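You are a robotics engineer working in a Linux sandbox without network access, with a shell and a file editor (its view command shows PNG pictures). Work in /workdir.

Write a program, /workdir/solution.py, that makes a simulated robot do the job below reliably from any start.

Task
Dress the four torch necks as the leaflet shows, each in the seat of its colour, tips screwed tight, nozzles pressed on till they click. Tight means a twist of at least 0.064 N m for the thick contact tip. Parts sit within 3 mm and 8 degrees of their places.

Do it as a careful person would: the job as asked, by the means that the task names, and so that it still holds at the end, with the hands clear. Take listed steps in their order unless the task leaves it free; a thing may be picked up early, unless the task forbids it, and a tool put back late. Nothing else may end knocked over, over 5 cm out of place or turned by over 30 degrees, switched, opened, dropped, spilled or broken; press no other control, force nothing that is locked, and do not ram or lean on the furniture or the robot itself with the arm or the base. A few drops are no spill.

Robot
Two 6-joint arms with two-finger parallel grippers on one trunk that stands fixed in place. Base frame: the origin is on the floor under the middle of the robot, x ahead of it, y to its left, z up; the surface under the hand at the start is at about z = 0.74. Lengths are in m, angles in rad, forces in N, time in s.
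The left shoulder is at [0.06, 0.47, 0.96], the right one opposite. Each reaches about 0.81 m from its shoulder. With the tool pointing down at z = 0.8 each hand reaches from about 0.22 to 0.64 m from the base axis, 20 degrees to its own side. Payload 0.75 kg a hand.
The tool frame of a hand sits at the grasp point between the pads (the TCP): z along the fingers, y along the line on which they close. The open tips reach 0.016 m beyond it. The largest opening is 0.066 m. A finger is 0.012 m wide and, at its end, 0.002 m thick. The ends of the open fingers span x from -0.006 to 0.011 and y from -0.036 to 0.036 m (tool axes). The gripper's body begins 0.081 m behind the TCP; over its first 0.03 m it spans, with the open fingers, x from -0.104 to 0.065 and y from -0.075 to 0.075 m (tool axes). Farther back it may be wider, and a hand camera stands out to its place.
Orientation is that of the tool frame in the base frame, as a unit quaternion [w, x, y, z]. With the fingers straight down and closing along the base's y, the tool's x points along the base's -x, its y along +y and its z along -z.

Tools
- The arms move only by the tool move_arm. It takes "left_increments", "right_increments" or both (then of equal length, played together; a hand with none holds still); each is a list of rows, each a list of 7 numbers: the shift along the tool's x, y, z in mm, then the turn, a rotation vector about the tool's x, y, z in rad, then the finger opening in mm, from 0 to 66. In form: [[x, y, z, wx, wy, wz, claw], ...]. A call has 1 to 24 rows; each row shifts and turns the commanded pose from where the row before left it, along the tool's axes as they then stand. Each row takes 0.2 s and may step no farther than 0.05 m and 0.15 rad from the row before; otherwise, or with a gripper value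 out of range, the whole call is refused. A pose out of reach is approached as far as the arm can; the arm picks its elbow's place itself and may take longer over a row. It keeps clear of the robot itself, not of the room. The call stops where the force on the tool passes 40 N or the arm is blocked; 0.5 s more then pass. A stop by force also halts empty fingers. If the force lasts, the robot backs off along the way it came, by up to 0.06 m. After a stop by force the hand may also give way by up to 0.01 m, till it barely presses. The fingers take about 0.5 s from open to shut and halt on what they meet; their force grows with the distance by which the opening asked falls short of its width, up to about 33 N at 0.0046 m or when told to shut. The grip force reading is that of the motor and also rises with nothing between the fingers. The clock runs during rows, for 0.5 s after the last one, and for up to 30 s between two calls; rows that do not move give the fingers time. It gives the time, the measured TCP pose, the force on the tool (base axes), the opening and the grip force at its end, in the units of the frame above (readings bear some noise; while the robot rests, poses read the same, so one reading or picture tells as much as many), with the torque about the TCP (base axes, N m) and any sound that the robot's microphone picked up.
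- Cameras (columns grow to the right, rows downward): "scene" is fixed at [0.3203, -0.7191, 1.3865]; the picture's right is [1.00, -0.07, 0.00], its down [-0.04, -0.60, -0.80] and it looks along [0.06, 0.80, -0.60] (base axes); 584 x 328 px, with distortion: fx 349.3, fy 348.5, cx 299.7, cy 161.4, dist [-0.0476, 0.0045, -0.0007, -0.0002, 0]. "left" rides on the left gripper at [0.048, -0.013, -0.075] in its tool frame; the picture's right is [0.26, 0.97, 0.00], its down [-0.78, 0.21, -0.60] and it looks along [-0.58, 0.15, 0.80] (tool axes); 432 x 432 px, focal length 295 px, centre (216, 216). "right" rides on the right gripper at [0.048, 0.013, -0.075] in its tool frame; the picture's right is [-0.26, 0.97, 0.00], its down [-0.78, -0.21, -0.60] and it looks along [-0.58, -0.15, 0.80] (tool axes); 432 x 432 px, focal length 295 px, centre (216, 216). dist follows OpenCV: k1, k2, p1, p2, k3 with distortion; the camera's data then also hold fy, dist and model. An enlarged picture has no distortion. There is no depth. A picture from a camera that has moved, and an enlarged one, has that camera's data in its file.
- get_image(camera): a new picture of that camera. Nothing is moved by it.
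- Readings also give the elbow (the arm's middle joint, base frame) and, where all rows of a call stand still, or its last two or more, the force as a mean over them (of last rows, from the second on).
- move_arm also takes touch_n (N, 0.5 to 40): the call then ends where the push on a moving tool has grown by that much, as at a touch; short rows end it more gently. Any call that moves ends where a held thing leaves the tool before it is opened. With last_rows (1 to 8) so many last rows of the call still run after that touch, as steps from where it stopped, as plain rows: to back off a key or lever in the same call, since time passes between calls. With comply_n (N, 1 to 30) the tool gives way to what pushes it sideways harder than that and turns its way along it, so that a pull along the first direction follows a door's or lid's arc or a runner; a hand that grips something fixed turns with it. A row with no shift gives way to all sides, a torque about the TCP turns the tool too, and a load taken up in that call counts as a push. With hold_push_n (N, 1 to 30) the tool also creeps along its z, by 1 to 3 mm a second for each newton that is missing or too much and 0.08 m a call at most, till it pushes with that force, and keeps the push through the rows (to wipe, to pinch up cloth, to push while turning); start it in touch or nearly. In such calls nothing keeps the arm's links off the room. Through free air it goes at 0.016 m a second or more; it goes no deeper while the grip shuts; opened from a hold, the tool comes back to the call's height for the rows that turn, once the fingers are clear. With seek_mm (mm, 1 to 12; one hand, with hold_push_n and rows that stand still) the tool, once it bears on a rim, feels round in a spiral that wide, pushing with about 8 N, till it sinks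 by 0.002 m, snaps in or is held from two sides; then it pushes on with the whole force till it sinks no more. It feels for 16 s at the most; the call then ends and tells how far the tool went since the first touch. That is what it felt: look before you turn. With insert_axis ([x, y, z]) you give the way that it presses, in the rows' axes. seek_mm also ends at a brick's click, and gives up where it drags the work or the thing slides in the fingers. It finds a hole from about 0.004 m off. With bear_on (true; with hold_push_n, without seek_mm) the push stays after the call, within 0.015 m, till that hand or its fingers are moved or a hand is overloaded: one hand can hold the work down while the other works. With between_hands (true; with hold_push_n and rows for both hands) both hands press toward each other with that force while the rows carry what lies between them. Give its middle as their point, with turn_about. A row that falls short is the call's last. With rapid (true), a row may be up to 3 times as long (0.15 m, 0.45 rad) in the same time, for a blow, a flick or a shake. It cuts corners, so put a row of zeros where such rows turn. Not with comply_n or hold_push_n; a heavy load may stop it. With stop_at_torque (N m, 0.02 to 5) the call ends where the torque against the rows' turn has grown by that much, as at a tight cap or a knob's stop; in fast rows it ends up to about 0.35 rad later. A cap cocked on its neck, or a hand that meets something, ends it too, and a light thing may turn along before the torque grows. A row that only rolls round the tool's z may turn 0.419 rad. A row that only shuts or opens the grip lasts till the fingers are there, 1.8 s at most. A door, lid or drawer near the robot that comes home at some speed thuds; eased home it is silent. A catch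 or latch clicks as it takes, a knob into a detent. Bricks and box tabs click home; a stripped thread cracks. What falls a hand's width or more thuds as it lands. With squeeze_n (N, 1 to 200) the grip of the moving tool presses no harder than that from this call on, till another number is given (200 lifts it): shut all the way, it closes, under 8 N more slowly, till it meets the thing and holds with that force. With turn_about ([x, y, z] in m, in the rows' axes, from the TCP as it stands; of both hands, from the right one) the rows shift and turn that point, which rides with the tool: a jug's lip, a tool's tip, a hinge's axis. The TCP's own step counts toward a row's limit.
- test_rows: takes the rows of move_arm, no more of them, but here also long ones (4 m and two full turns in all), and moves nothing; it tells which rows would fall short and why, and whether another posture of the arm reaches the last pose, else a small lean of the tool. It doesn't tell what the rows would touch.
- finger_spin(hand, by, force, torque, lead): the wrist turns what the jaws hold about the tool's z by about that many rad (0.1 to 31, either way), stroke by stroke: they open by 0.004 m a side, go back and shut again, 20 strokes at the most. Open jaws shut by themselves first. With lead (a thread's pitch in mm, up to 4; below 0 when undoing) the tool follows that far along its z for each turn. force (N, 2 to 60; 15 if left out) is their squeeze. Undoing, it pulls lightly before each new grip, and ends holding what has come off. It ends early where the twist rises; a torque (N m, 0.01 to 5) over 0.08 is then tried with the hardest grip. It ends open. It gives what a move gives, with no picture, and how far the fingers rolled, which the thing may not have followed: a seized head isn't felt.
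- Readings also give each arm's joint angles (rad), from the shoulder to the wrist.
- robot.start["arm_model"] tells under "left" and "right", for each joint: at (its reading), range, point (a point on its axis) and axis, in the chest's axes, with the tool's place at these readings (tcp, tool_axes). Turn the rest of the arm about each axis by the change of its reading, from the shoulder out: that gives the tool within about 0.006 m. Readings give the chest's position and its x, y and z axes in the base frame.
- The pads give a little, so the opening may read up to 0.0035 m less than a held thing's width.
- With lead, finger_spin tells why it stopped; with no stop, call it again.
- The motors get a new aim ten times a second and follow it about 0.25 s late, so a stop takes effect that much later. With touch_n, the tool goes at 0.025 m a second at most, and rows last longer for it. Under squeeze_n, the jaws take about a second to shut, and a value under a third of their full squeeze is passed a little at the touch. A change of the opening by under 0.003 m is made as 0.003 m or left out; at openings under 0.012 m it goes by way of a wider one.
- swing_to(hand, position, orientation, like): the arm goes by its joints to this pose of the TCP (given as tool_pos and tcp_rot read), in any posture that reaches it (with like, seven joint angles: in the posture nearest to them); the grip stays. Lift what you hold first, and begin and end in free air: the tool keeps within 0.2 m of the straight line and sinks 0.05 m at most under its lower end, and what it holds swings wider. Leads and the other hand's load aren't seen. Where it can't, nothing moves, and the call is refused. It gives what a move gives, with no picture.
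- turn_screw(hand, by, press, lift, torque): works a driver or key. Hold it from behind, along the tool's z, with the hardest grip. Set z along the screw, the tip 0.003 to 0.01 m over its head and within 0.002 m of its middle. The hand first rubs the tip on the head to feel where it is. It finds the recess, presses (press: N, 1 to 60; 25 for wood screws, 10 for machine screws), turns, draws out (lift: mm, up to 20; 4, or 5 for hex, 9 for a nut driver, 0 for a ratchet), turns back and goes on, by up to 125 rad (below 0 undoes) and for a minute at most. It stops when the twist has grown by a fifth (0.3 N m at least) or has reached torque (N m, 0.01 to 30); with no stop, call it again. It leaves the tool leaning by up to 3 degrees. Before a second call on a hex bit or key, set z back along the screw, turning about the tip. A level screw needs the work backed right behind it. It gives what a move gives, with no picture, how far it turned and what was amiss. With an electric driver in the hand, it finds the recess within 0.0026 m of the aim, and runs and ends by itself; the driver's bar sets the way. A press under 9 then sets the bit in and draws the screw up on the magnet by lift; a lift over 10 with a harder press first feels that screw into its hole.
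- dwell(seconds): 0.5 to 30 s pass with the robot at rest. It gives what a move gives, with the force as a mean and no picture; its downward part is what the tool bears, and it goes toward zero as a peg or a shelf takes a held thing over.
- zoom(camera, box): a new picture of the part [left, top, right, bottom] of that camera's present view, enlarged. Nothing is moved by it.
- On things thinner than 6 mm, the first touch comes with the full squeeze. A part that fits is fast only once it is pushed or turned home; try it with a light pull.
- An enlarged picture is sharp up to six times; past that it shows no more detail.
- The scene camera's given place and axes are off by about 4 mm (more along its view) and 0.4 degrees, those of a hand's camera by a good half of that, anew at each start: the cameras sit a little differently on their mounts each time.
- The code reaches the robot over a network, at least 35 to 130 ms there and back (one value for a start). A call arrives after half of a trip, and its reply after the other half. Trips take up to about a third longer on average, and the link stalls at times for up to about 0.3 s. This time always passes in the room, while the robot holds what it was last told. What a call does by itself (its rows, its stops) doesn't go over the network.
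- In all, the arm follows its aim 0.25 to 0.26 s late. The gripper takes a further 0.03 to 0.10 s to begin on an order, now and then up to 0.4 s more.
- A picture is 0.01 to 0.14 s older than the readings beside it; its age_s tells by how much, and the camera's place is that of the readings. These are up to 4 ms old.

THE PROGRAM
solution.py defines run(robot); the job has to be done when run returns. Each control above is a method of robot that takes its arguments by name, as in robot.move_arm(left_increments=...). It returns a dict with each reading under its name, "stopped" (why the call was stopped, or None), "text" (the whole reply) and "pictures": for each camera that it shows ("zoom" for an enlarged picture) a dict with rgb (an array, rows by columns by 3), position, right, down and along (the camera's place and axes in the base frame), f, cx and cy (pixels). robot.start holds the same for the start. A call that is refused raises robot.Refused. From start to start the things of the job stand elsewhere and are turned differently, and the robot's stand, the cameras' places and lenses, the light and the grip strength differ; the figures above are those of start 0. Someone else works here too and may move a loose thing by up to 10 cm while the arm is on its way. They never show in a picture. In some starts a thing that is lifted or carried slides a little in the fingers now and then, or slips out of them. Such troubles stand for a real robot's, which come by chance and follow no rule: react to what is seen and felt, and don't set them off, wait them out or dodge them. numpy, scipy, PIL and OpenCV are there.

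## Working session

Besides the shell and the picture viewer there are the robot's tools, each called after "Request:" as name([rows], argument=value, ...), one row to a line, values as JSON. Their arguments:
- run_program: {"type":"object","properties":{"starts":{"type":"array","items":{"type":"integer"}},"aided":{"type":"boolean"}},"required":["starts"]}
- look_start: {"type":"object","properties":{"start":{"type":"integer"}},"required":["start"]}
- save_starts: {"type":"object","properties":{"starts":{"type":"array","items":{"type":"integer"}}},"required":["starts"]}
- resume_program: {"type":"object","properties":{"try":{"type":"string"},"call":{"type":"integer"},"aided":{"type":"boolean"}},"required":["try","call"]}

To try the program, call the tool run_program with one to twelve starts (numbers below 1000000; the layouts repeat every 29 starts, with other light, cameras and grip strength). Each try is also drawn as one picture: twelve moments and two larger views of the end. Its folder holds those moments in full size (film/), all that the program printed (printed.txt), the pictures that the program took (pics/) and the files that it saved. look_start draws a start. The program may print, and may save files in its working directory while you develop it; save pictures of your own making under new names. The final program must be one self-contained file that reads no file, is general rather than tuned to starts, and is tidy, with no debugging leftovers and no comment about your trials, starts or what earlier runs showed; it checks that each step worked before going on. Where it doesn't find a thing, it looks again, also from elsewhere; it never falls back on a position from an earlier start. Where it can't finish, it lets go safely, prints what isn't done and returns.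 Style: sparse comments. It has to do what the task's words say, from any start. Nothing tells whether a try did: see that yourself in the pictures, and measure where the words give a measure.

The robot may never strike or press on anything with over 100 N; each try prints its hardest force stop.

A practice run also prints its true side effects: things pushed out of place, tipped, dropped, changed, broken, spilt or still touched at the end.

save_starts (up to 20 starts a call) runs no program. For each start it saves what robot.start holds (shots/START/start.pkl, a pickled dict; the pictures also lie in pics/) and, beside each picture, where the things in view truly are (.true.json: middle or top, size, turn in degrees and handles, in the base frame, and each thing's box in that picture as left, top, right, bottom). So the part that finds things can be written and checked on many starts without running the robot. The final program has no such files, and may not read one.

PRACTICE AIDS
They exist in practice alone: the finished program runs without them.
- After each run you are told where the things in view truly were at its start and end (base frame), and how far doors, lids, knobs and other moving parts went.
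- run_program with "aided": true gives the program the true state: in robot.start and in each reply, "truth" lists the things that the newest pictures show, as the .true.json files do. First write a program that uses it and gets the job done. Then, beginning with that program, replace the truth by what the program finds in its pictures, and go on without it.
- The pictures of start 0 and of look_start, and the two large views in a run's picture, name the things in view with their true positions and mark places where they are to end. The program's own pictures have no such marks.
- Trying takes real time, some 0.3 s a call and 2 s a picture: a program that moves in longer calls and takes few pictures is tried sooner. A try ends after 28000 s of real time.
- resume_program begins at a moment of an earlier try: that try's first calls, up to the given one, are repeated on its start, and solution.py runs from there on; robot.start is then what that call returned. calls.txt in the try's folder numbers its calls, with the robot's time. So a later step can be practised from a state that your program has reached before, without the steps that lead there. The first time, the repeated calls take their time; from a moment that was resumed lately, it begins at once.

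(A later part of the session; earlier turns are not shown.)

```bash
cd /workdir && wc -l src/*.py && cat mk && cat r1.py && cat src/job.py
```

```text
   234 src/arm.py
    68 src/bench.py
   152 src/dev.py
   208 src/find.py
   310 src/job.py
   153 src/kin.py
   120 src/parts.py
   285 src/plan.py
   177 src/shapes.py
   416 src/skills.py
   184 src/view.py
   113 src/world.py
  2420 total
#!/bin/bash
cd /workdir
S=""; for m in kin view shapes world arm bench parts find plan skills job; do [ -f src/$m.py ] && S="$S src/$m.py"; done
cat $S src/dev.py > lib.py
cat lib.py "$@" > solution.py; python -m py_compile solution.py

_run = run
def run(robot):
    try:
        if robot.start['clock'] > 1:
            job = resumed(robot, STATE)
            try: job.work()
            except Setback as e: print('giving up', e)
            job.wind_up(); job.report()
        else:
            _run(robot)
    except Exception:
        traceback.print_exc(file=sys.stdout)
    print('cpu %.0f' % time.process_time(), 'calls', len(LOG))
STATE = '/workdir/runs/033_start2/state1097.pkl'


class Job(Worker):
    """Finds the bench and the parts, and dresses the necks in the leaflet's order."""

    def __init__(self, robot):
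        super().__init__(robot)
        self.routes, self.goal, self.trouble, self.views = None, None, None, []

    def rise_and_rest(self, arm):
        """The first move, before the bench is known: high over it to the arm's own side."""
        q = arm.q
        while fk(arm.hand, q)[2, 3] < 1.03:
            q[1] -= 0.03
        arm.follow([q, arm.rest])

    def take_sight(self, view, span):
        turn_to_fixtures(view, span)
        information = fit_fixtures(view, self.world.hidden, (10, 6, 4, 2, 2), [0.02] * 3 + [0.2] * 3)
        if information is not None:
            view.arm.add_sight(view, information)
            self.views.append(view)
        return information is not None

    def find_bench(self, arm, guess):
        """Looks for the rail, first where it is guessed to be and then to either side; sets the arm's origin."""
        for aside in (0, -0.12, 0.12, -0.24, 0.24, 0.06, -0.06):
            arm.origin, arm.claw = shifted(guess, aside * EY), 66.0
            view = self.look(arm, np.array((-0.06, 0, 0.76)), (0.34, 0.38), (0.2, 0.4, 0.6, 0.75), floor=0.88)
            if view:
                arm.grip(0.032)
                arm.fit_mount([view, arm.picture()])
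                view.T = arm.model(view.q) @ arm.mount
                F = inv(search_fixtures(view)[0])
                arm.origin, view.T = F @ arm.origin, F @ view.T
                if self.take_sight(view, 0.1):
                    return
        raise Setback("the rail cannot be found")

    def calibrate(self, arm):
        """Looks at the fixtures from many postures, to learn where the hand truly is for given readings."""
        done, views = [arm.q], []

        def cost(q):
            novelty = np.linalg.norm((q[:, None] - np.array(done)) * (2, 2, 1.5, 0.7, 1.2, 0.5), axis=2).min(1)
            return 0.15 * np.abs(q - arm.q).max(1) + 0.5 * np.maximum(np.abs(q[:, 3]) - 1.8, 0) - np.minimum(novelty, 1 if early else 1.8)
        while len(arm.sights) < 12 and len(done) < 20:
            early = len(arm.sights) < 4
            arm.claw = (66.0, 66.0, 36.0)[len(done) % 3]
            ranges = ((0.28, 0.33), (0.2, 0.5, 0.7)) if early else ((0.17, 0.22, 0.28), (0.2, 0.5, 0.75, 0.95))
            view = self.look(arm, np.array((-0.045, 0, 0.76)), *ranges, cost, 0.86 if early else TABLE + 0.03)
            done.append(arm.q)
            if view:
                views.append(view)
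                self.take_sight(view, 0.1 if early else 0.03)
        if len(arm.sights) < 7:
            raise Setback("the fixtures cannot be made out")
        arm.fit_mount(views)
        arm.fit_errors()

    def sweep(self, arm, targets, distances=(0.33,)):
        """Pictures of those of these places on the table that lie on the arm's side."""
        arm.claw, other = 66.0, SHOULDER[HANDS[arm.hand == "left"]]
        X = [np.array((*xy, TABLE)) for xy in targets]
        X = [p for p in X if np.linalg.norm(p - arm.shoulder) < np.linalg.norm(p - apply(arm.origin, other)) + 0.08]
        views = [self.look(arm, p, distances, (0.05, 0.25, 0.45, 0.65, 0.85)) for p in X]
        return [v for v in views if v]

    def get_bearings(self):
        middle = np.mean([arm.T[1, 3] for arm in self.arms]) - 0.04
        guess, arms = pose(p=(-0.5, -middle, 0)), sorted(self.arms, key=lambda arm: abs(arm.shoulder[1] - middle))
        for arm in self.arms:
            self.rise_and_rest(arm)
        for arm in arms:
            self.find_bench(arm, guess)
            self.calibrate(arm)
            self.views += self.sweep(arm, OVERVIEW)
            guess = arm.base(arm.errors)
        self.world.leaflet = find_leaflet(self.views) or self.world.leaflet
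        read_colours(self.world, self.views)
        self.survey(self.views)
        self.views = []

    def survey(self, views=()):
        """Finds the loose parts anew; while some are missing, it looks from other places too."""
        before, views = self.world.loose(), list(views)
        for targets, distances, needed in ((OVERVIEW * (not views), (0.33,), 1.1), (CORNERS, (0.24, 0.28), 0.9)):
            for arm in sorted(self.arms, key=lambda arm: arm is not self.busy):
                views += self.sweep(arm, targets, distances)
            self.world.things = [t for t in self.world.things if t.station]
            find_parts(self.world, views, needed)
            self.search_stations()
            if not any(self.world.missing(shape) for shape in LEVELS):
                break
        self.world.phantoms = [t for t in self.world.phantoms if t.station and self.world.missing(t.shape)]
        for thing in self.world.things:
            if thing.shape is NECK and not thing.colour:
                thing.colour = min({s.colour for s in self.world.seats} - {t.colour for t in self.world.things})
        for thing in self.world.loose():
            for old in before:
                if old.shape is thing.shape and old.turn_known and np.linalg.norm(old.middle - thing.middle) < 0.004:
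                    thing.T, thing.turn_known = old.T, True
        self.stale = False

    def search_stations(self):
        """Looks whether a missing part has come to rest on a station."""
        for station in self.world.seats + self.world.pockets:
            shape = (list(LEVELS) + [None])[len(self.world.stack(station))]
            if shape and self.world.missing(shape) and (station.is_seat or shape is NECK):
                thing = Thing(shape, shifted(station.T, LEVELS[shape][2] * EZ), station)
                self.world.things.append(thing)
                if not self.seen_on_station(thing, looks=1):
                    self.world.things.remove(thing)

    def holder(self):
        return next((arm for arm in self.arms if arm.held), None)

    def part_on(self, station, shape):
        return next((t for t in self.world.stack(station) if t.shape is shape), None)

    def clear_corners(self):
        """Moves one of the parts that the seated necks would shut in; tells whether there was one."""
        scene = copy.copy(self.world)
        scene.things = self.world.loose() + [Thing(NECK, s.T, s) for s in self.world.seats]
        for thing in self.world.loose():
            poses = [thing.T] if thing.turn_known else [thing.T, thing.T @ pose(rx(np.pi), thing.shape.length * EZ)]
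            if max(taking_costs(scene, self.arms, thing, P).min() for P in poses) > 1.3 and thing.middle[0] > 0:
                if not thing.turn_known:
                    self.inspect(thing)
                    return True
                if self.relocate(thing, np.zeros((2, 1))):
                    return True
        return False

    def seat_of(self, neck):
        return next(s for s in self.world.seats if s.colour == neck.colour)

    def next_neck(self):
        """Takes one step toward having the necks in their seats; tells whether there was any to take."""
        arm, necks = self.holder(), [t for t in self.world.things if t.shape is NECK]
        self.routes = routes = self.routes or NeckRoutes(self.world, self.arms)
        taken = [t.station for t in necks if t.station]
        if arm:
            neck = arm.held
            self.check_hold(arm, [arm.picture()])
            if not neck.turn_known:
                raise Setback(f"the foot of the {neck} cannot be made out")
            standing = routes.costs(self.seat_of(neck), taken)[2]
            costs, flips = np.array([station_stances(self.world, arm, NECK, s, [inv(neck.T)]) for s in routes.stations])[:, :, 0].swapaxes(0, 1)
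            costs = costs + np.tile(standing, 2) + [[99 * (s in taken)] for s in routes.stations]
            i, j = cheapest(costs + self.noise(costs.shape))
            self.put(arm, routes.stations[i], AZIMUTHS[j], flips[i, j])
            return True
        if self.world.missing(NECK):
            self.stale = True
            raise Setback("a neck is missing")
        for neck in necks:
            if not neck.station:
                return self.fetch(NECK, [np.minimum(routes.costs(self.seat_of(neck), taken)[1].mean(-1) / 5, 5)]) is not None
            if neck.station is self.seat_of(neck) and not neck.home:
                self.press_again(neck)
                return True
        left = {t.station: t for t in necks if t.station is not self.seat_of(t)}
        if not left:
            return False
        begun = [s for s, t in left.items() if t.turn_known]
        start = (begun or routes.best_order({s: self.seat_of(t) for s, t in left.items()}, [s for s in taken if s not in left])[1])[0]
        neck = left[start]
        held = routes.costs(self.seat_of(neck), [s for s in taken if s is not start])[1]
        turn_ = round(np.arctan2(neck.T[1, 0], neck.T[0, 0]) / AZIMUTHS[1])
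        later = held[..., (turn_ - np.arange(72)) % 36] if neck.turn_known else held.mean(-1, keepdims=True)
        costs, flips = np.array([station_stances(self.world, arm, NECK, start, GRASPS[NECK]) for arm in self.arms]).swapaxes(0, 1)
        k = cheapest(costs + later + self.noise(costs.shape))
        T = pose(rz(AZIMUTHS[k[2]]), neck.T[:3, 3]) @ GRASPS[NECK][k[1]]
        self.take(neck, Hold(0, self.arms[k[0]], T, flips[k], 2 * NECK.radius + 0.005, 0))
        return True

    def fetch(self, shape, wanted):
        """Takes a loose part so that it can go to one of the stations; wanted is the cost of that [station, arm, grasp].

        If no part lies right for that, one is moved instead.
        """
        parts = self.world.loose(shape)
        for thing in parts:
            if not thing.turn_known:
                self.inspect(thing)
        if not parts:
            self.stale = True
            raise Setback(f"a {shape.name} is missing")
        costs = np.array([taking_costs(self.world, self.arms, t, t.T) for t in parts])[:, None] + wanted
        costs += self.noise(costs.shape)
        pairs = np.minimum(costs.min((2, 3)), 6)
        for i, j in sorted(zip(*linear_sum_assignment(pairs)), key=pairs.__getitem__):
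            thing = parts[i]
            if pairs[i, j] < min(2.5 + self.doubt, 6):
                a, g = cheapest(costs[i, j])
                T, opening = direct_grasps(shape, thing.T)[g], 2 * shape.radius + 0.007
                cost, flip = stances(self.world, self.arms[a], T, opening, [thing])
                k = (cost + self.noise(len(T))).argmin()
                self.take(thing, Hold(0, self.arms[a], T[k], flip[k], opening, 0))
                thing.turn_known = shape is not NECK
                return j
            if self.relocate(thing, wanted[j]):
                return j
        raise Setback(f"no {shape.name} can be got at")

    def next_part(self, shape, below):
        """Takes one step toward having a part of this kind home on each neck; tells whether there was any to take."""
        arm = self.holder()
        seats = [s for s in self.world.seats if self.part_on(s, below) and not self.part_on(s, shape)]
        if arm:
            self.check_hold(arm, [arm.picture()])
            costs, flips = np.array([station_stances(self.world, arm, shape, s, [inv(arm.held.T)]) for s in seats])[:, :, 0].swapaxes(0, 1)
            costs += self.noise(costs.shape) + [[0.8 * (s is not self.goal)] for s in seats]
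            if costs.min() < 5 and self.doubt < 3:
                i, j = cheapest(costs)
                self.put(arm, seats[i], AZIMUTHS[j], flips[i, j])
            else:
                self.set_down(arm, np.zeros((2, 1)))
            return True
        for thing in self.world.things:
            if thing.shape is shape and thing.station and not thing.home:
                (self.screw if shape is TIP else self.press_again)(thing)
                return True
        if seats:
            wanted = [[station_stances(self.world, a, shape, s, GRASPS[shape], AZIMUTHS[::2])[0].min(-1) for a in self.arms] for s in seats]
            self.goal = seats[self.fetch(shape, np.array(wanted))]
        return bool(seats)

    def recover(self):
        """Frees the hand after a setback."""
        arm = self.busy
        if arm is None:
            return
        if arm.slipped:
            arm.held, self.stale = None, True
        if not arm.held and arm.claw < 30:
            arm.grip(arm.reading("opening") + 0.012)
        if room(self.world, arm, arm.q, held=arm.held) < 0.012:
            self.withdraw(arm)

    def persist(self, step, shape=None):
        """Repeats a step, which handles parts of one kind, till there is nothing left to it; starts afresh after each setback."""
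        self.doubt = 0
        for _ in range(60):
            try:
                if self.trouble:
                    self.recover()
                if (arm := self.holder()) and arm.held.shape is not shape:
                    self.set_down(arm, np.zeros((2, 1)))
                if self.stale and not self.holder():
                    self.survey()
                if not step():
                    return
                self.trouble, self.doubt = None, max(self.doubt - 0.5, 0)
            except Setback as setback:
                print("setback:", setback)
                self.trouble, self.doubt = setback, self.doubt + 1
                if self.doubt > 7:
                    break
        raise Setback(str(self.trouble or "the work does not get on"))

    def review(self):
        """Looks at all nozzles once more; tells whether one needed another push."""
        for seat in self.world.seats:
            if nozzle := self.part_on(seat, NOZZLE):
                self.confirm(nozzle)
        return self.next_part(NOZZLE, TIP)

    def work(self):
        if not any(self.world.stack(s) for s in self.world.seats):
            with contextlib.suppress(Setback):
                self.persist(self.clear_corners)
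        self.persist(self.next_neck, NECK)
        for below, shape in zip(LEVELS, list(LEVELS)[1:]):
            self.persist(functools.partial(self.next_part, shape, below), shape)
        self.persist(self.review, NOZZLE)

    def wind_up(self):
        """Lays down what is still held and takes the hands away."""
        for _ in range(4):
            try:
                self.recover()
                if self.holder():
                    self.set_down(self.holder(), np.zeros((2, 1)))
                return self.park()
            except Setback as setback:
                print("setback:", setback)
                self.doubt += 1

    def report(self):
        undone = [f"the {shape.name} on {seat}" for shape in LEVELS for seat in self.world.seats
                  if not any(t.shape is shape and t.home and t.colour in (None, seat.colour) for t in self.world.stack(seat))]
        print("Not done: " + ", ".join(undone) if undone else "All four necks are dressed.")


OVERVIEW = [(-0.15, 0.27), (0.12, 0.3), (0.11, 0.02), (-0.15, 0.02), (-0.15, -0.23), (0.12, -0.23)]
CORNERS = [(-0.2, 0.36), (0, 0.35), (0.18, 0.3), (0.08, 0.14), (-0.08, 0.15), (-0.22, 0.12), (-0.22, -0.1), (-0.07, -0.05),
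           (0.08, -0.08), (0.18, -0.27), (0, -0.27), (-0.2, -0.29)]


def run(robot):
    job = Job(robot)
    try:
        job.get_bearings()
        job.work()
    except Setback as setback:
        print("giving up:", setback)
    job.wind_up()
    job.report()
```

```bash
cd /workdir && cat src/plan.py
```

```text
def room(world, arm, q, opening=None, held=None, skip=(), floor=TABLE):
    """How much more room than needed the arm, and what it holds, has at each joint vector."""
    T = arm.model(q)
    P, keep = gripper_shell(arm.hand, arm.claw / 1e3 if opening is None else opening)
    if held is not None:
        P, keep = np.vstack([P, apply(held.T, held.shape.shell)]), np.concatenate([keep, np.zeros(len(held.shape.shell))])
    elbow, wrist = (apply(arm.base(arm.errors), p) for p in chain(arm.hand, q)[:2])
    forearm = np.linspace(elbow, wrist, 7, axis=-2)
    return np.minimum((world.gaps(apply(T, P), skip, floor) - keep).min(-1), world.gaps(forearm, skip, within=0.08).min(-1) - 0.05)


def clear_of_trunk(hand, q):
    wrist, T = chain(hand, q)[1::2]
    P = np.concatenate([wrist[..., None, :], apply(T, [(-0.1, 0, -0.11), (0.06, 0, -0.08), (0, 0, 0)])], -2)
    return (P[..., 0] > 0.17).all(-1)


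def exits(arm, q):
    """Postures a little away from q, higher or drawn back, the nearest first."""
    T, lifted = arm.model(q), [q - a * np.eye(6)[1] for a in (0, 0.1, 0.2, 0.35, 0.5)]
    moves = (0, 0.05), (0, 0.1), (0, 0.17), (0.04, 0), (0.04, 0.06), (0.05, 0.13), (0.1, 0.05), (0.1, 0.15)
    drawn = [arm.reach(shifted(backed(T, back), up * EZ), np.sign(q[4])) for back, up in moves]
    return sorted(lifted + [p for p in drawn if ease(p) > 0.1 and np.abs(p - q).max() < 1], key=lambda p: np.abs(p - q).sum())


def route(world, arm, start, goal, margin=0.012):
    """Joint vectors that lead the arm clear of everything to goal, or None. On the way it keeps above all loose parts.

    Where an end has less room than the margin, the room has to grow with the distance from it.
    """
    ends = np.array([start, goal])

    def room_at(q):
        return room(world, arm, q, held=arm.held, floor=TABLE + 0.025)
    tight = room_at(ends) - 0.001

    @functools.cache
    def clear(a, b, growth):
        path = between(arm.hand, a, b, 0.012, 0.09)
        away = [np.abs(offset(fk(arm.hand, q), fk(arm.hand, path)) * (1, 1, 1, 0.1, 0.1, 0.1)).sum(1) for q in ends]
        need = np.minimum(margin, np.min(tight[:, None] + growth * np.array(away), 0))
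        return all((room_at(path[k::4]) >= need[k::4]).all() for k in range(min(4, len(path))))

    pairs = sorted(itertools.product(exits(arm, start), exits(arm, goal)), key=lambda pair: np.abs(ends - pair).sum())
    for growth, raised, (p, q) in itertools.product((0.15, 0.06, 0.015), (0, 0.3, 0.6), pairs):
        middle = (p + q) / 2 - raised * np.eye(6)[1]
        # The wrist passes its straight posture with all other joints at rest.
        over = [np.where(np.arange(6) == 4, 0.3 * np.sign(end[4]), middle) for end in (p, q) if p[4] * q[4] < 0]
        stops = [tuple(s) for s in [start, p] + (over or [middle] * (raised > 0)) + [q, goal]]
        legs = list(zip(stops, stops[1:]))
        if all(clear(a, b, growth) for a, b in legs[-1:] + legs[:-1]):
            return [np.array(b) for a, b in legs if a != b] or [goal]
    return None


def widest(world, arm, poses, flip, openings, skip):
    """The widest of these openings that leaves the fingers room at all the poses."""
    q = arm.reach(np.array(poses), flip)
    return max(openings, key=lambda o: min(room(world, arm, q, o, None, skip, TABLE - 0.001).min(), 0.0015) + 1e-3 * o)


def viewpoints(arm, target, distances, slants):
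    """Joint vectors from which the camera has the target ahead of the fingertips, and the slant of each view."""
    distance, slant, side, spin, flip = combinations(distances, slants, np.arange(0, 6.28, 0.4), np.arange(0, 6.28, 0.4), (1, -1))
    R = aim(side, slant, spin)
    q = arm.reach(pose(R @ rx(-0.25), target - distance[:, None] * R[..., 2]) @ inv(arm.mount), flip)
    ok = ease(q) > 0.4
    ok[ok] = clear_of_trunk(arm.hand, q[ok])
    return q[ok], slant[ok]


def grasp(tilt, height, pad):
    """The tool's pose in a part's frame: leaned by tilt from straight down, with the point pad (x, z) on the part's axis."""
    R = aim(0, np.radians(tilt))
    return pose(R, height * EZ - R @ (pad[0], 0, pad[1]))


def upright_grasp(tilt, lowest):
    """A grasp of a short standing part, with the fingertips at a given height."""
    t = np.radians(tilt)
    return grasp(tilt, lowest + 0.004 * np.cos(t) + 0.006 * np.sin(t), (0.005, 0.012))


def lying_grasp(tilt, height, below):
    """A grasp of a lying part, with the fingertips a given way below its axis."""
    lean = np.radians(abs(90 - tilt))
    return grasp(tilt, height, (0.003, 0.016 - (below - 0.005 * np.sin(lean)) / np.cos(lean)))


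AZIMUTHS = np.arange(72) * np.pi / 36
FINGERTIP = np.array((0.0034, 0, 0.016))
GRASPS = {NECK: [grasp(tilt, height, (0.004, 0.008)) for tilt, height in ((25, 0.065), (38, 0.055), (50, 0.045), (62, 0.042))],
          RING: [upright_grasp(tilt, 0.002) for tilt in (20, 30, 40, 50)],
          DIFFUSER: [upright_grasp(tilt, 0.006) for tilt in (20, 30, 40, 50)] + [lying_grasp(tilt, 0.0105, 0.007) for tilt in (60, 80)],
          TIP: [lying_grasp(tilt, 0.019, 0.0045) for tilt in (55, 68, 80, 95, 110)],
          NOZZLE: [lying_grasp(tilt, 0.028, 0.011) for tilt in (55, 68, 80, 95, 110)]}
# Heights of a part's lower end above the neck's: where it is just clear, where it starts to fit closely, where it rests.
LEVELS = {NECK: (FOOT, FOOT, 0), RING: (0.134, 0.112, 0.085), DIFFUSER: (0.134, 0.134, 0.112), TIP: (0.134, 0.134, 0.1255),
          NOZZLE: (0.16, 0.131, 0.095)}


def stances(world, arm, T, opening, skip, lifts=(0.04,)):
    """The cost (inf: unfit) of tool poses from which the hand is also to draw back and to rise, and the wrist's flip for each."""
    shape, T = T.shape[:-2], T.reshape(-1, 4, 4)
    fingertips = apply(T, [p for side in (-1, 1) for p in finger_corners(opening, side, FINGER[:2])])
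    costs = np.full((2, len(T)), np.inf)
    for cost, flip in zip(costs, (1, -1)):
        i = np.flatnonzero((ease(arm.reach(T, flip)) > 0.08) & (fingertips[..., 2].min(-1) > TABLE + 0.0005))
        qs = np.array([arm.reach(P, flip) for P in [T[i], backed(T[i], 0.04)] + [shifted(T[i], h * EZ) for h in lifts]])
        easy, space = ease(qs).min(0), np.full(len(i), 0.009)
        ok = (easy > 0.08) & clear_of_trunk(arm.hand, qs).all(0) & (np.ptp(qs, axis=0).max(-1) < 1)
        for q in qs:
            for k in np.array_split(np.flatnonzero(ok), ok.sum() // 300 + 1) if ok.any() else ():
                space[k] = np.minimum(space[k], room(world, arm, q[k], opening, None, skip, TABLE - 0.008))
            ok &= space > 0
        cost[i[ok]] = 0.2 / easy[ok] + 0.003 / (space[ok] + 0.001) + np.abs(qs[0, ok]) @ (0, 0, 0, 0.05, 0, 0.02) - 0.5
    return costs.min(0).reshape(shape), (1 - 2 * costs.argmin(0)).reshape(shape)


def direct_grasps(shape, P):
    """Tool poses [grasp, turn] at a part that rests at P, by the grasps with which it can be put in its place."""
    turns = AZIMUTHS[::2] if abs(P[2, 2]) > 0.8 else np.array([0, -0.1, 0.1])
    return P @ pose(rz(turns)) @ np.array(GRASPS[shape])[:, None]


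def taking_costs(world, arms, thing, P):
    """The cost [arm, grasp] of taking a part from the table, were it to rest at P."""
    T = direct_grasps(thing.shape, P)
    return np.array([stances(world, arm, T, 2 * thing.shape.radius + 0.007, [thing])[0].min(-1) for arm in arms])


def station_stances(world, arm, shape, station, grasps, azimuths=AZIMUTHS):
    """Stances [grasp, azimuth] at a part that is in its place on a station."""
    clear, _, rest = LEVELS[shape]
    T = station.T @ pose(rz(azimuths), rest * EZ) @ np.array(grasps)[:, None]
    skip = [t for t in world.stack(station) if t.shape is shape]
    return stances(world, arm, T, 2 * shape.radius + 0.009, skip, ((clear - rest) / 2, clear - rest + 0.015))


def loose_holds(thing):
    """Other ways to grip a part on the table: tool poses, opening, skew and cost."""
    shape, r = thing.shape, thing.shape.posts[:, 0].max()
    if thing.upright:
        yaw, spots, sways = 0, [shape.length], (0, -0.12, 0.12)
        ways = [(2 * r + 0.006, d, 0, 0.6 - 100 * d) for d in (0.004, 0.006)]
    else:
        yaw, sways = np.arctan2(thing.T[1, 2], thing.T[0, 2]), (0, -0.15, 0.15, -0.3, 0.3)
        spots = {TIP: (0.013, 0.018, 0.023), NOZZLE: (0.006, 0.015, 0.028, 0.04, 0.056), NECK: (0.045, 0.065)}.get(shape, [shape.length / 2])
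        ways = [(2 * r / np.cos(s) + 0.01 * abs(np.tan(s)) + 0.006, max(0.0035, 0.45 * r), s, abs(s)) for s in (0, -0.35, 0.35, -0.7, 0.7)]
    for opening, depth, skew, cost in ways:
        heading, lean, sway, spot = combinations(AZIMUTHS[::2] if thing.upright else (0, np.pi), np.arange(-12, 13) * 0.095, sways, spots)
        R = ry(np.pi - lean)
        edge = np.column_stack([0.0034 + np.clip(0.0075 * lean, -0.003, 0.003), 0 * lean, np.full(len(lean), 0.016)])
        p = np.outer(depth / 2 * np.tan(lean), EX) - depth * EZ - (R @ edge[..., None])[..., 0]
        T = pose(rz(yaw + skew + heading) @ rx(sway), apply(thing.T, np.outer(spot, EZ))) @ pose(R, p)
        yield T, opening, skew, cost + np.abs(sway) + 0.3 * np.abs(lean) + 20 * np.abs(spot - np.median(spots))


Hold = collections.namedtuple("Hold", "cost arm T flip opening skew")


def best_hold(world, arms, thing, noise=np.zeros):
    holds = []
    for T, opening, skew, extra in loose_holds(thing):
        for arm in arms:
            cost, flip = stances(world, arm, T, opening, [thing])
            k = (cost + extra + noise(len(T))).argmin()
            holds.append(Hold(cost[k] + extra[k], arm, T[k], flip[k], opening, skew))
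    return min(holds, key=lambda h: h.cost + noise(1)[0])


def push_starts(thing, way, height):
    """Poses with the shut fingertips just behind a part, or within a ring, and a cost for each."""
    shape, across = thing.shape, abs(way @ thing.T[:3, 2]) < 0.5
    spots = (0, -0.25, 0.25) if across and not thing.upright else (0,)
    side, tilt, roll, spot = combinations(AZIMUTHS[::3], (0.15, 0.3, 0.45, 0.6, 0.75, 0.9, 1.1), AZIMUTHS[::6], spots)
    R, fingers = aim(side, tilt, roll), np.vstack([FINGER_SHELL, FINGER_SHELL * (1, -1, 1)])
    fingers = fingers[fingers[:, 2] > 0.01 - 3 * shape.radius]
    T = pose(R, apply(thing.T, np.outer((0.5 + spot) * shape.length, EZ)) - R @ FINGERTIP)
    T[:, 2, 3] += TABLE + height - apply(T, fingers)[..., 2].min(-1)
    if shape is RING:
        return T[tilt < 0.8], 0.4 + 0.4 * tilt[tilt < 0.8]
    near, far = np.zeros(len(T)), np.full(len(T), shape.length / 2 + 0.03)
    for _ in range(7):
        back = (near + far) / 2
        clear = shape.distance(apply(inv(thing.T) @ shifted(T, -np.outer(back, way)), fingers)).min(-1) > 0.001
        near, far = np.where(clear, near, back), np.where(clear, back, far)
    play = np.maximum(far - (shape.radius if across else shape.length / 2), 0.002)
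    return shifted(T, -np.outer(far, way)), 100 * play + np.abs(spot) + 0.7 * height / shape.radius


def best_push(world, arms, thing, noise=np.zeros):
    """For a part that cannot be gripped: the hold from which and the pose to which to push it, or None."""
    start, shell, options = thing.T, apply(thing.T, thing.shape.shell), []
    space, r = min(world.gaps(shell, [thing], 0).min() - 0.001, 0.002), thing.shape.radius
    yaws = AZIMUTHS[::6] if thing.upright else np.arctan2(start[1, 2], start[0, 2]) + AZIMUTHS[::18]
    for way in rz(yaws)[..., 0]:
        steps = np.outer((0.012, 0.025, 0.04, 0.06), way)
        steps = steps[np.cumprod(world.gaps(shell + steps[:, None], [thing], 0).min(1) > space) > 0]
        rolls = not thing.upright and abs(way @ start[:3, 2]) < 0.5
        for height in ((0.003, r, 1.5 * r) if rolls else (0.003,)) * bool(len(steps)):
            T, extra = push_starts(thing, way, height)
            for arm in arms:
                cost, flip = stances(world, arm, T, 0, [thing])
                for k in np.argsort(cost + extra + noise(len(T)))[:min(np.isfinite(cost).sum(), 24):4]:
                    ends = shifted(T[k], steps + 0.003 * way + (0.003 - height) * EZ)
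                    free = np.cumprod(stances(world, arm, ends, 0, [thing])[0] < np.inf) > 0
                    options += [(Hold(cost[k] + extra[k], arm, T[k], flip[k], 0, 0), end, tuple(d)) for end, d in zip(ends[free], steps)]

    @functools.cache
    def later(d):
        thing.T = shifted(start, np.array(d))
        return min(best_hold(world, arms, thing).cost, 9) + 10 * np.linalg.norm(d) + noise(1)[0]
    best = min(options, key=lambda o: o[0].cost + later(o[2]), default=None)
    thing.T = start
    return best


def free_spots(world, shape, upright, arms):
    """Resting poses [spot, turn] with room around them, those within easy reach of the arms first."""
    xy = np.column_stack(combinations(*(np.arange(a + 0.045, b - 0.045, 0.02) for a, b in WORK_AREA.T + ((0.02, 0), (0, 0)))))
    X = np.column_stack([xy, np.full(len(xy), TABLE + 0.006)])
    spare = world.gaps(X, floor=0, within=0.1) - (shape.radius if upright else shape.length / 2) - 0.022
    strain = sum(np.abs(np.linalg.norm(xy - arm.shoulder[:2], axis=1) - 0.42) for arm in arms) - 3 * np.minimum(spare, 0.02)
    order = [i for i in np.argsort(strain) if spare[i] > 0]
    return [np.array([resting(shape, upright, xy[i], yaw) for yaw in AZIMUTHS[::4]]) for i in order]


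def longest_arc(world, arm, station, G):
    """The longest smooth run of azimuths, clockwise, through which the hand can turn a contact tip."""
    azimuths, best = -np.arange(-72, 73) * np.pi / 36, (0, None, None)
    T = station.T @ pose(rz(azimuths), (LEVELS[TIP][2] + 0.002) * EZ) @ G
    cost, flip = stances(world, arm, T, 0.026, [t for t in world.stack(station) if t.shape is TIP], (0.004,))
    q = arm.reach(T, flip)
    breaks = np.flatnonzero(~(np.abs(np.diff(q, axis=0)).max(1) < 0.3) | (cost[1:] > 0.9) | (cost[:-1] > 0.9))
    for run in np.split(np.arange(len(T)), breaks + 1):
        if len(run) > best[0]:
            best = len(run), azimuths[run], flip[run[0]]
    return best


class NeckRoutes:
    """A neck's foot fits its seat only two ways round, and an arm reaches a station only from some sides, if at all.

    So a neck may have to be set down in a free pocket or seat and taken anew. Turns count in steps of 5 degrees.
    """

    def __init__(self, world, arms):
        self.stations, scene, costs = world.pockets + world.seats, copy.copy(world), []
        for other in self.stations + [None]:
            scene.things = world.loose() + ([Thing(NECK, other.T, other)] if other else [])
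            costs.append([[station_stances(scene, arm, NECK, s, GRASPS[NECK])[0] for s in self.stations] for arm in arms])
        self.beside = np.array(costs)

    def costs(self, goal, taken):
        """The cost of a stance [arm, station, grasp, azimuth], and those left for a neck that is held [arm, grasp, turn
        in the hand] or that stands [station, turn]."""
        taken, goal = [self.stations.index(s) for s in taken], self.stations.index(goal)
        stance = 1 + self.beside[taken + [-1]].max(0)
        stance[:, taken] = np.inf
        azimuth, turn_ = np.ogrid[:72, :36]
        standing = np.full((8, 36), np.inf)
        for _ in range(5):
            standing[4:, 1:], standing[goal, 0] = np.inf, 0
            held = (stance[..., None] + standing[:, None, (azimuth + turn_) % 36]).min((1, 3))
            standing = (stance[..., None] + held[:, None, :, (turn_ - azimuth) % 36]).min((0, 2, 3))
            standing[4:] += 1.5
        standing[4:, 1:], standing[goal, 0] = np.inf, 0
        return stance, np.minimum(held, 99), standing

    def best_order(self, goals, seated):
        """The order in which to move the necks; goals maps where each stands to its seat."""
        @functools.cache
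        def finish(done):
            options = []
            for start in goals.keys() - done:
                taken = seated + [goals[s] if s in done else s for s in goals if s is not start]
                stance, held, _ = self.costs(goals[start], taken)
                cost = min((stance[:, self.stations.index(start)].min(-1) + held.mean(-1)).min(), 99) + 99 * (goals[start] in taken)
                later, order = finish(done | {start})
                options.append((cost + later, [start] + order))
            return min(options, key=lambda o: o[0], default=(0, []))
        return finish(frozenset())
```

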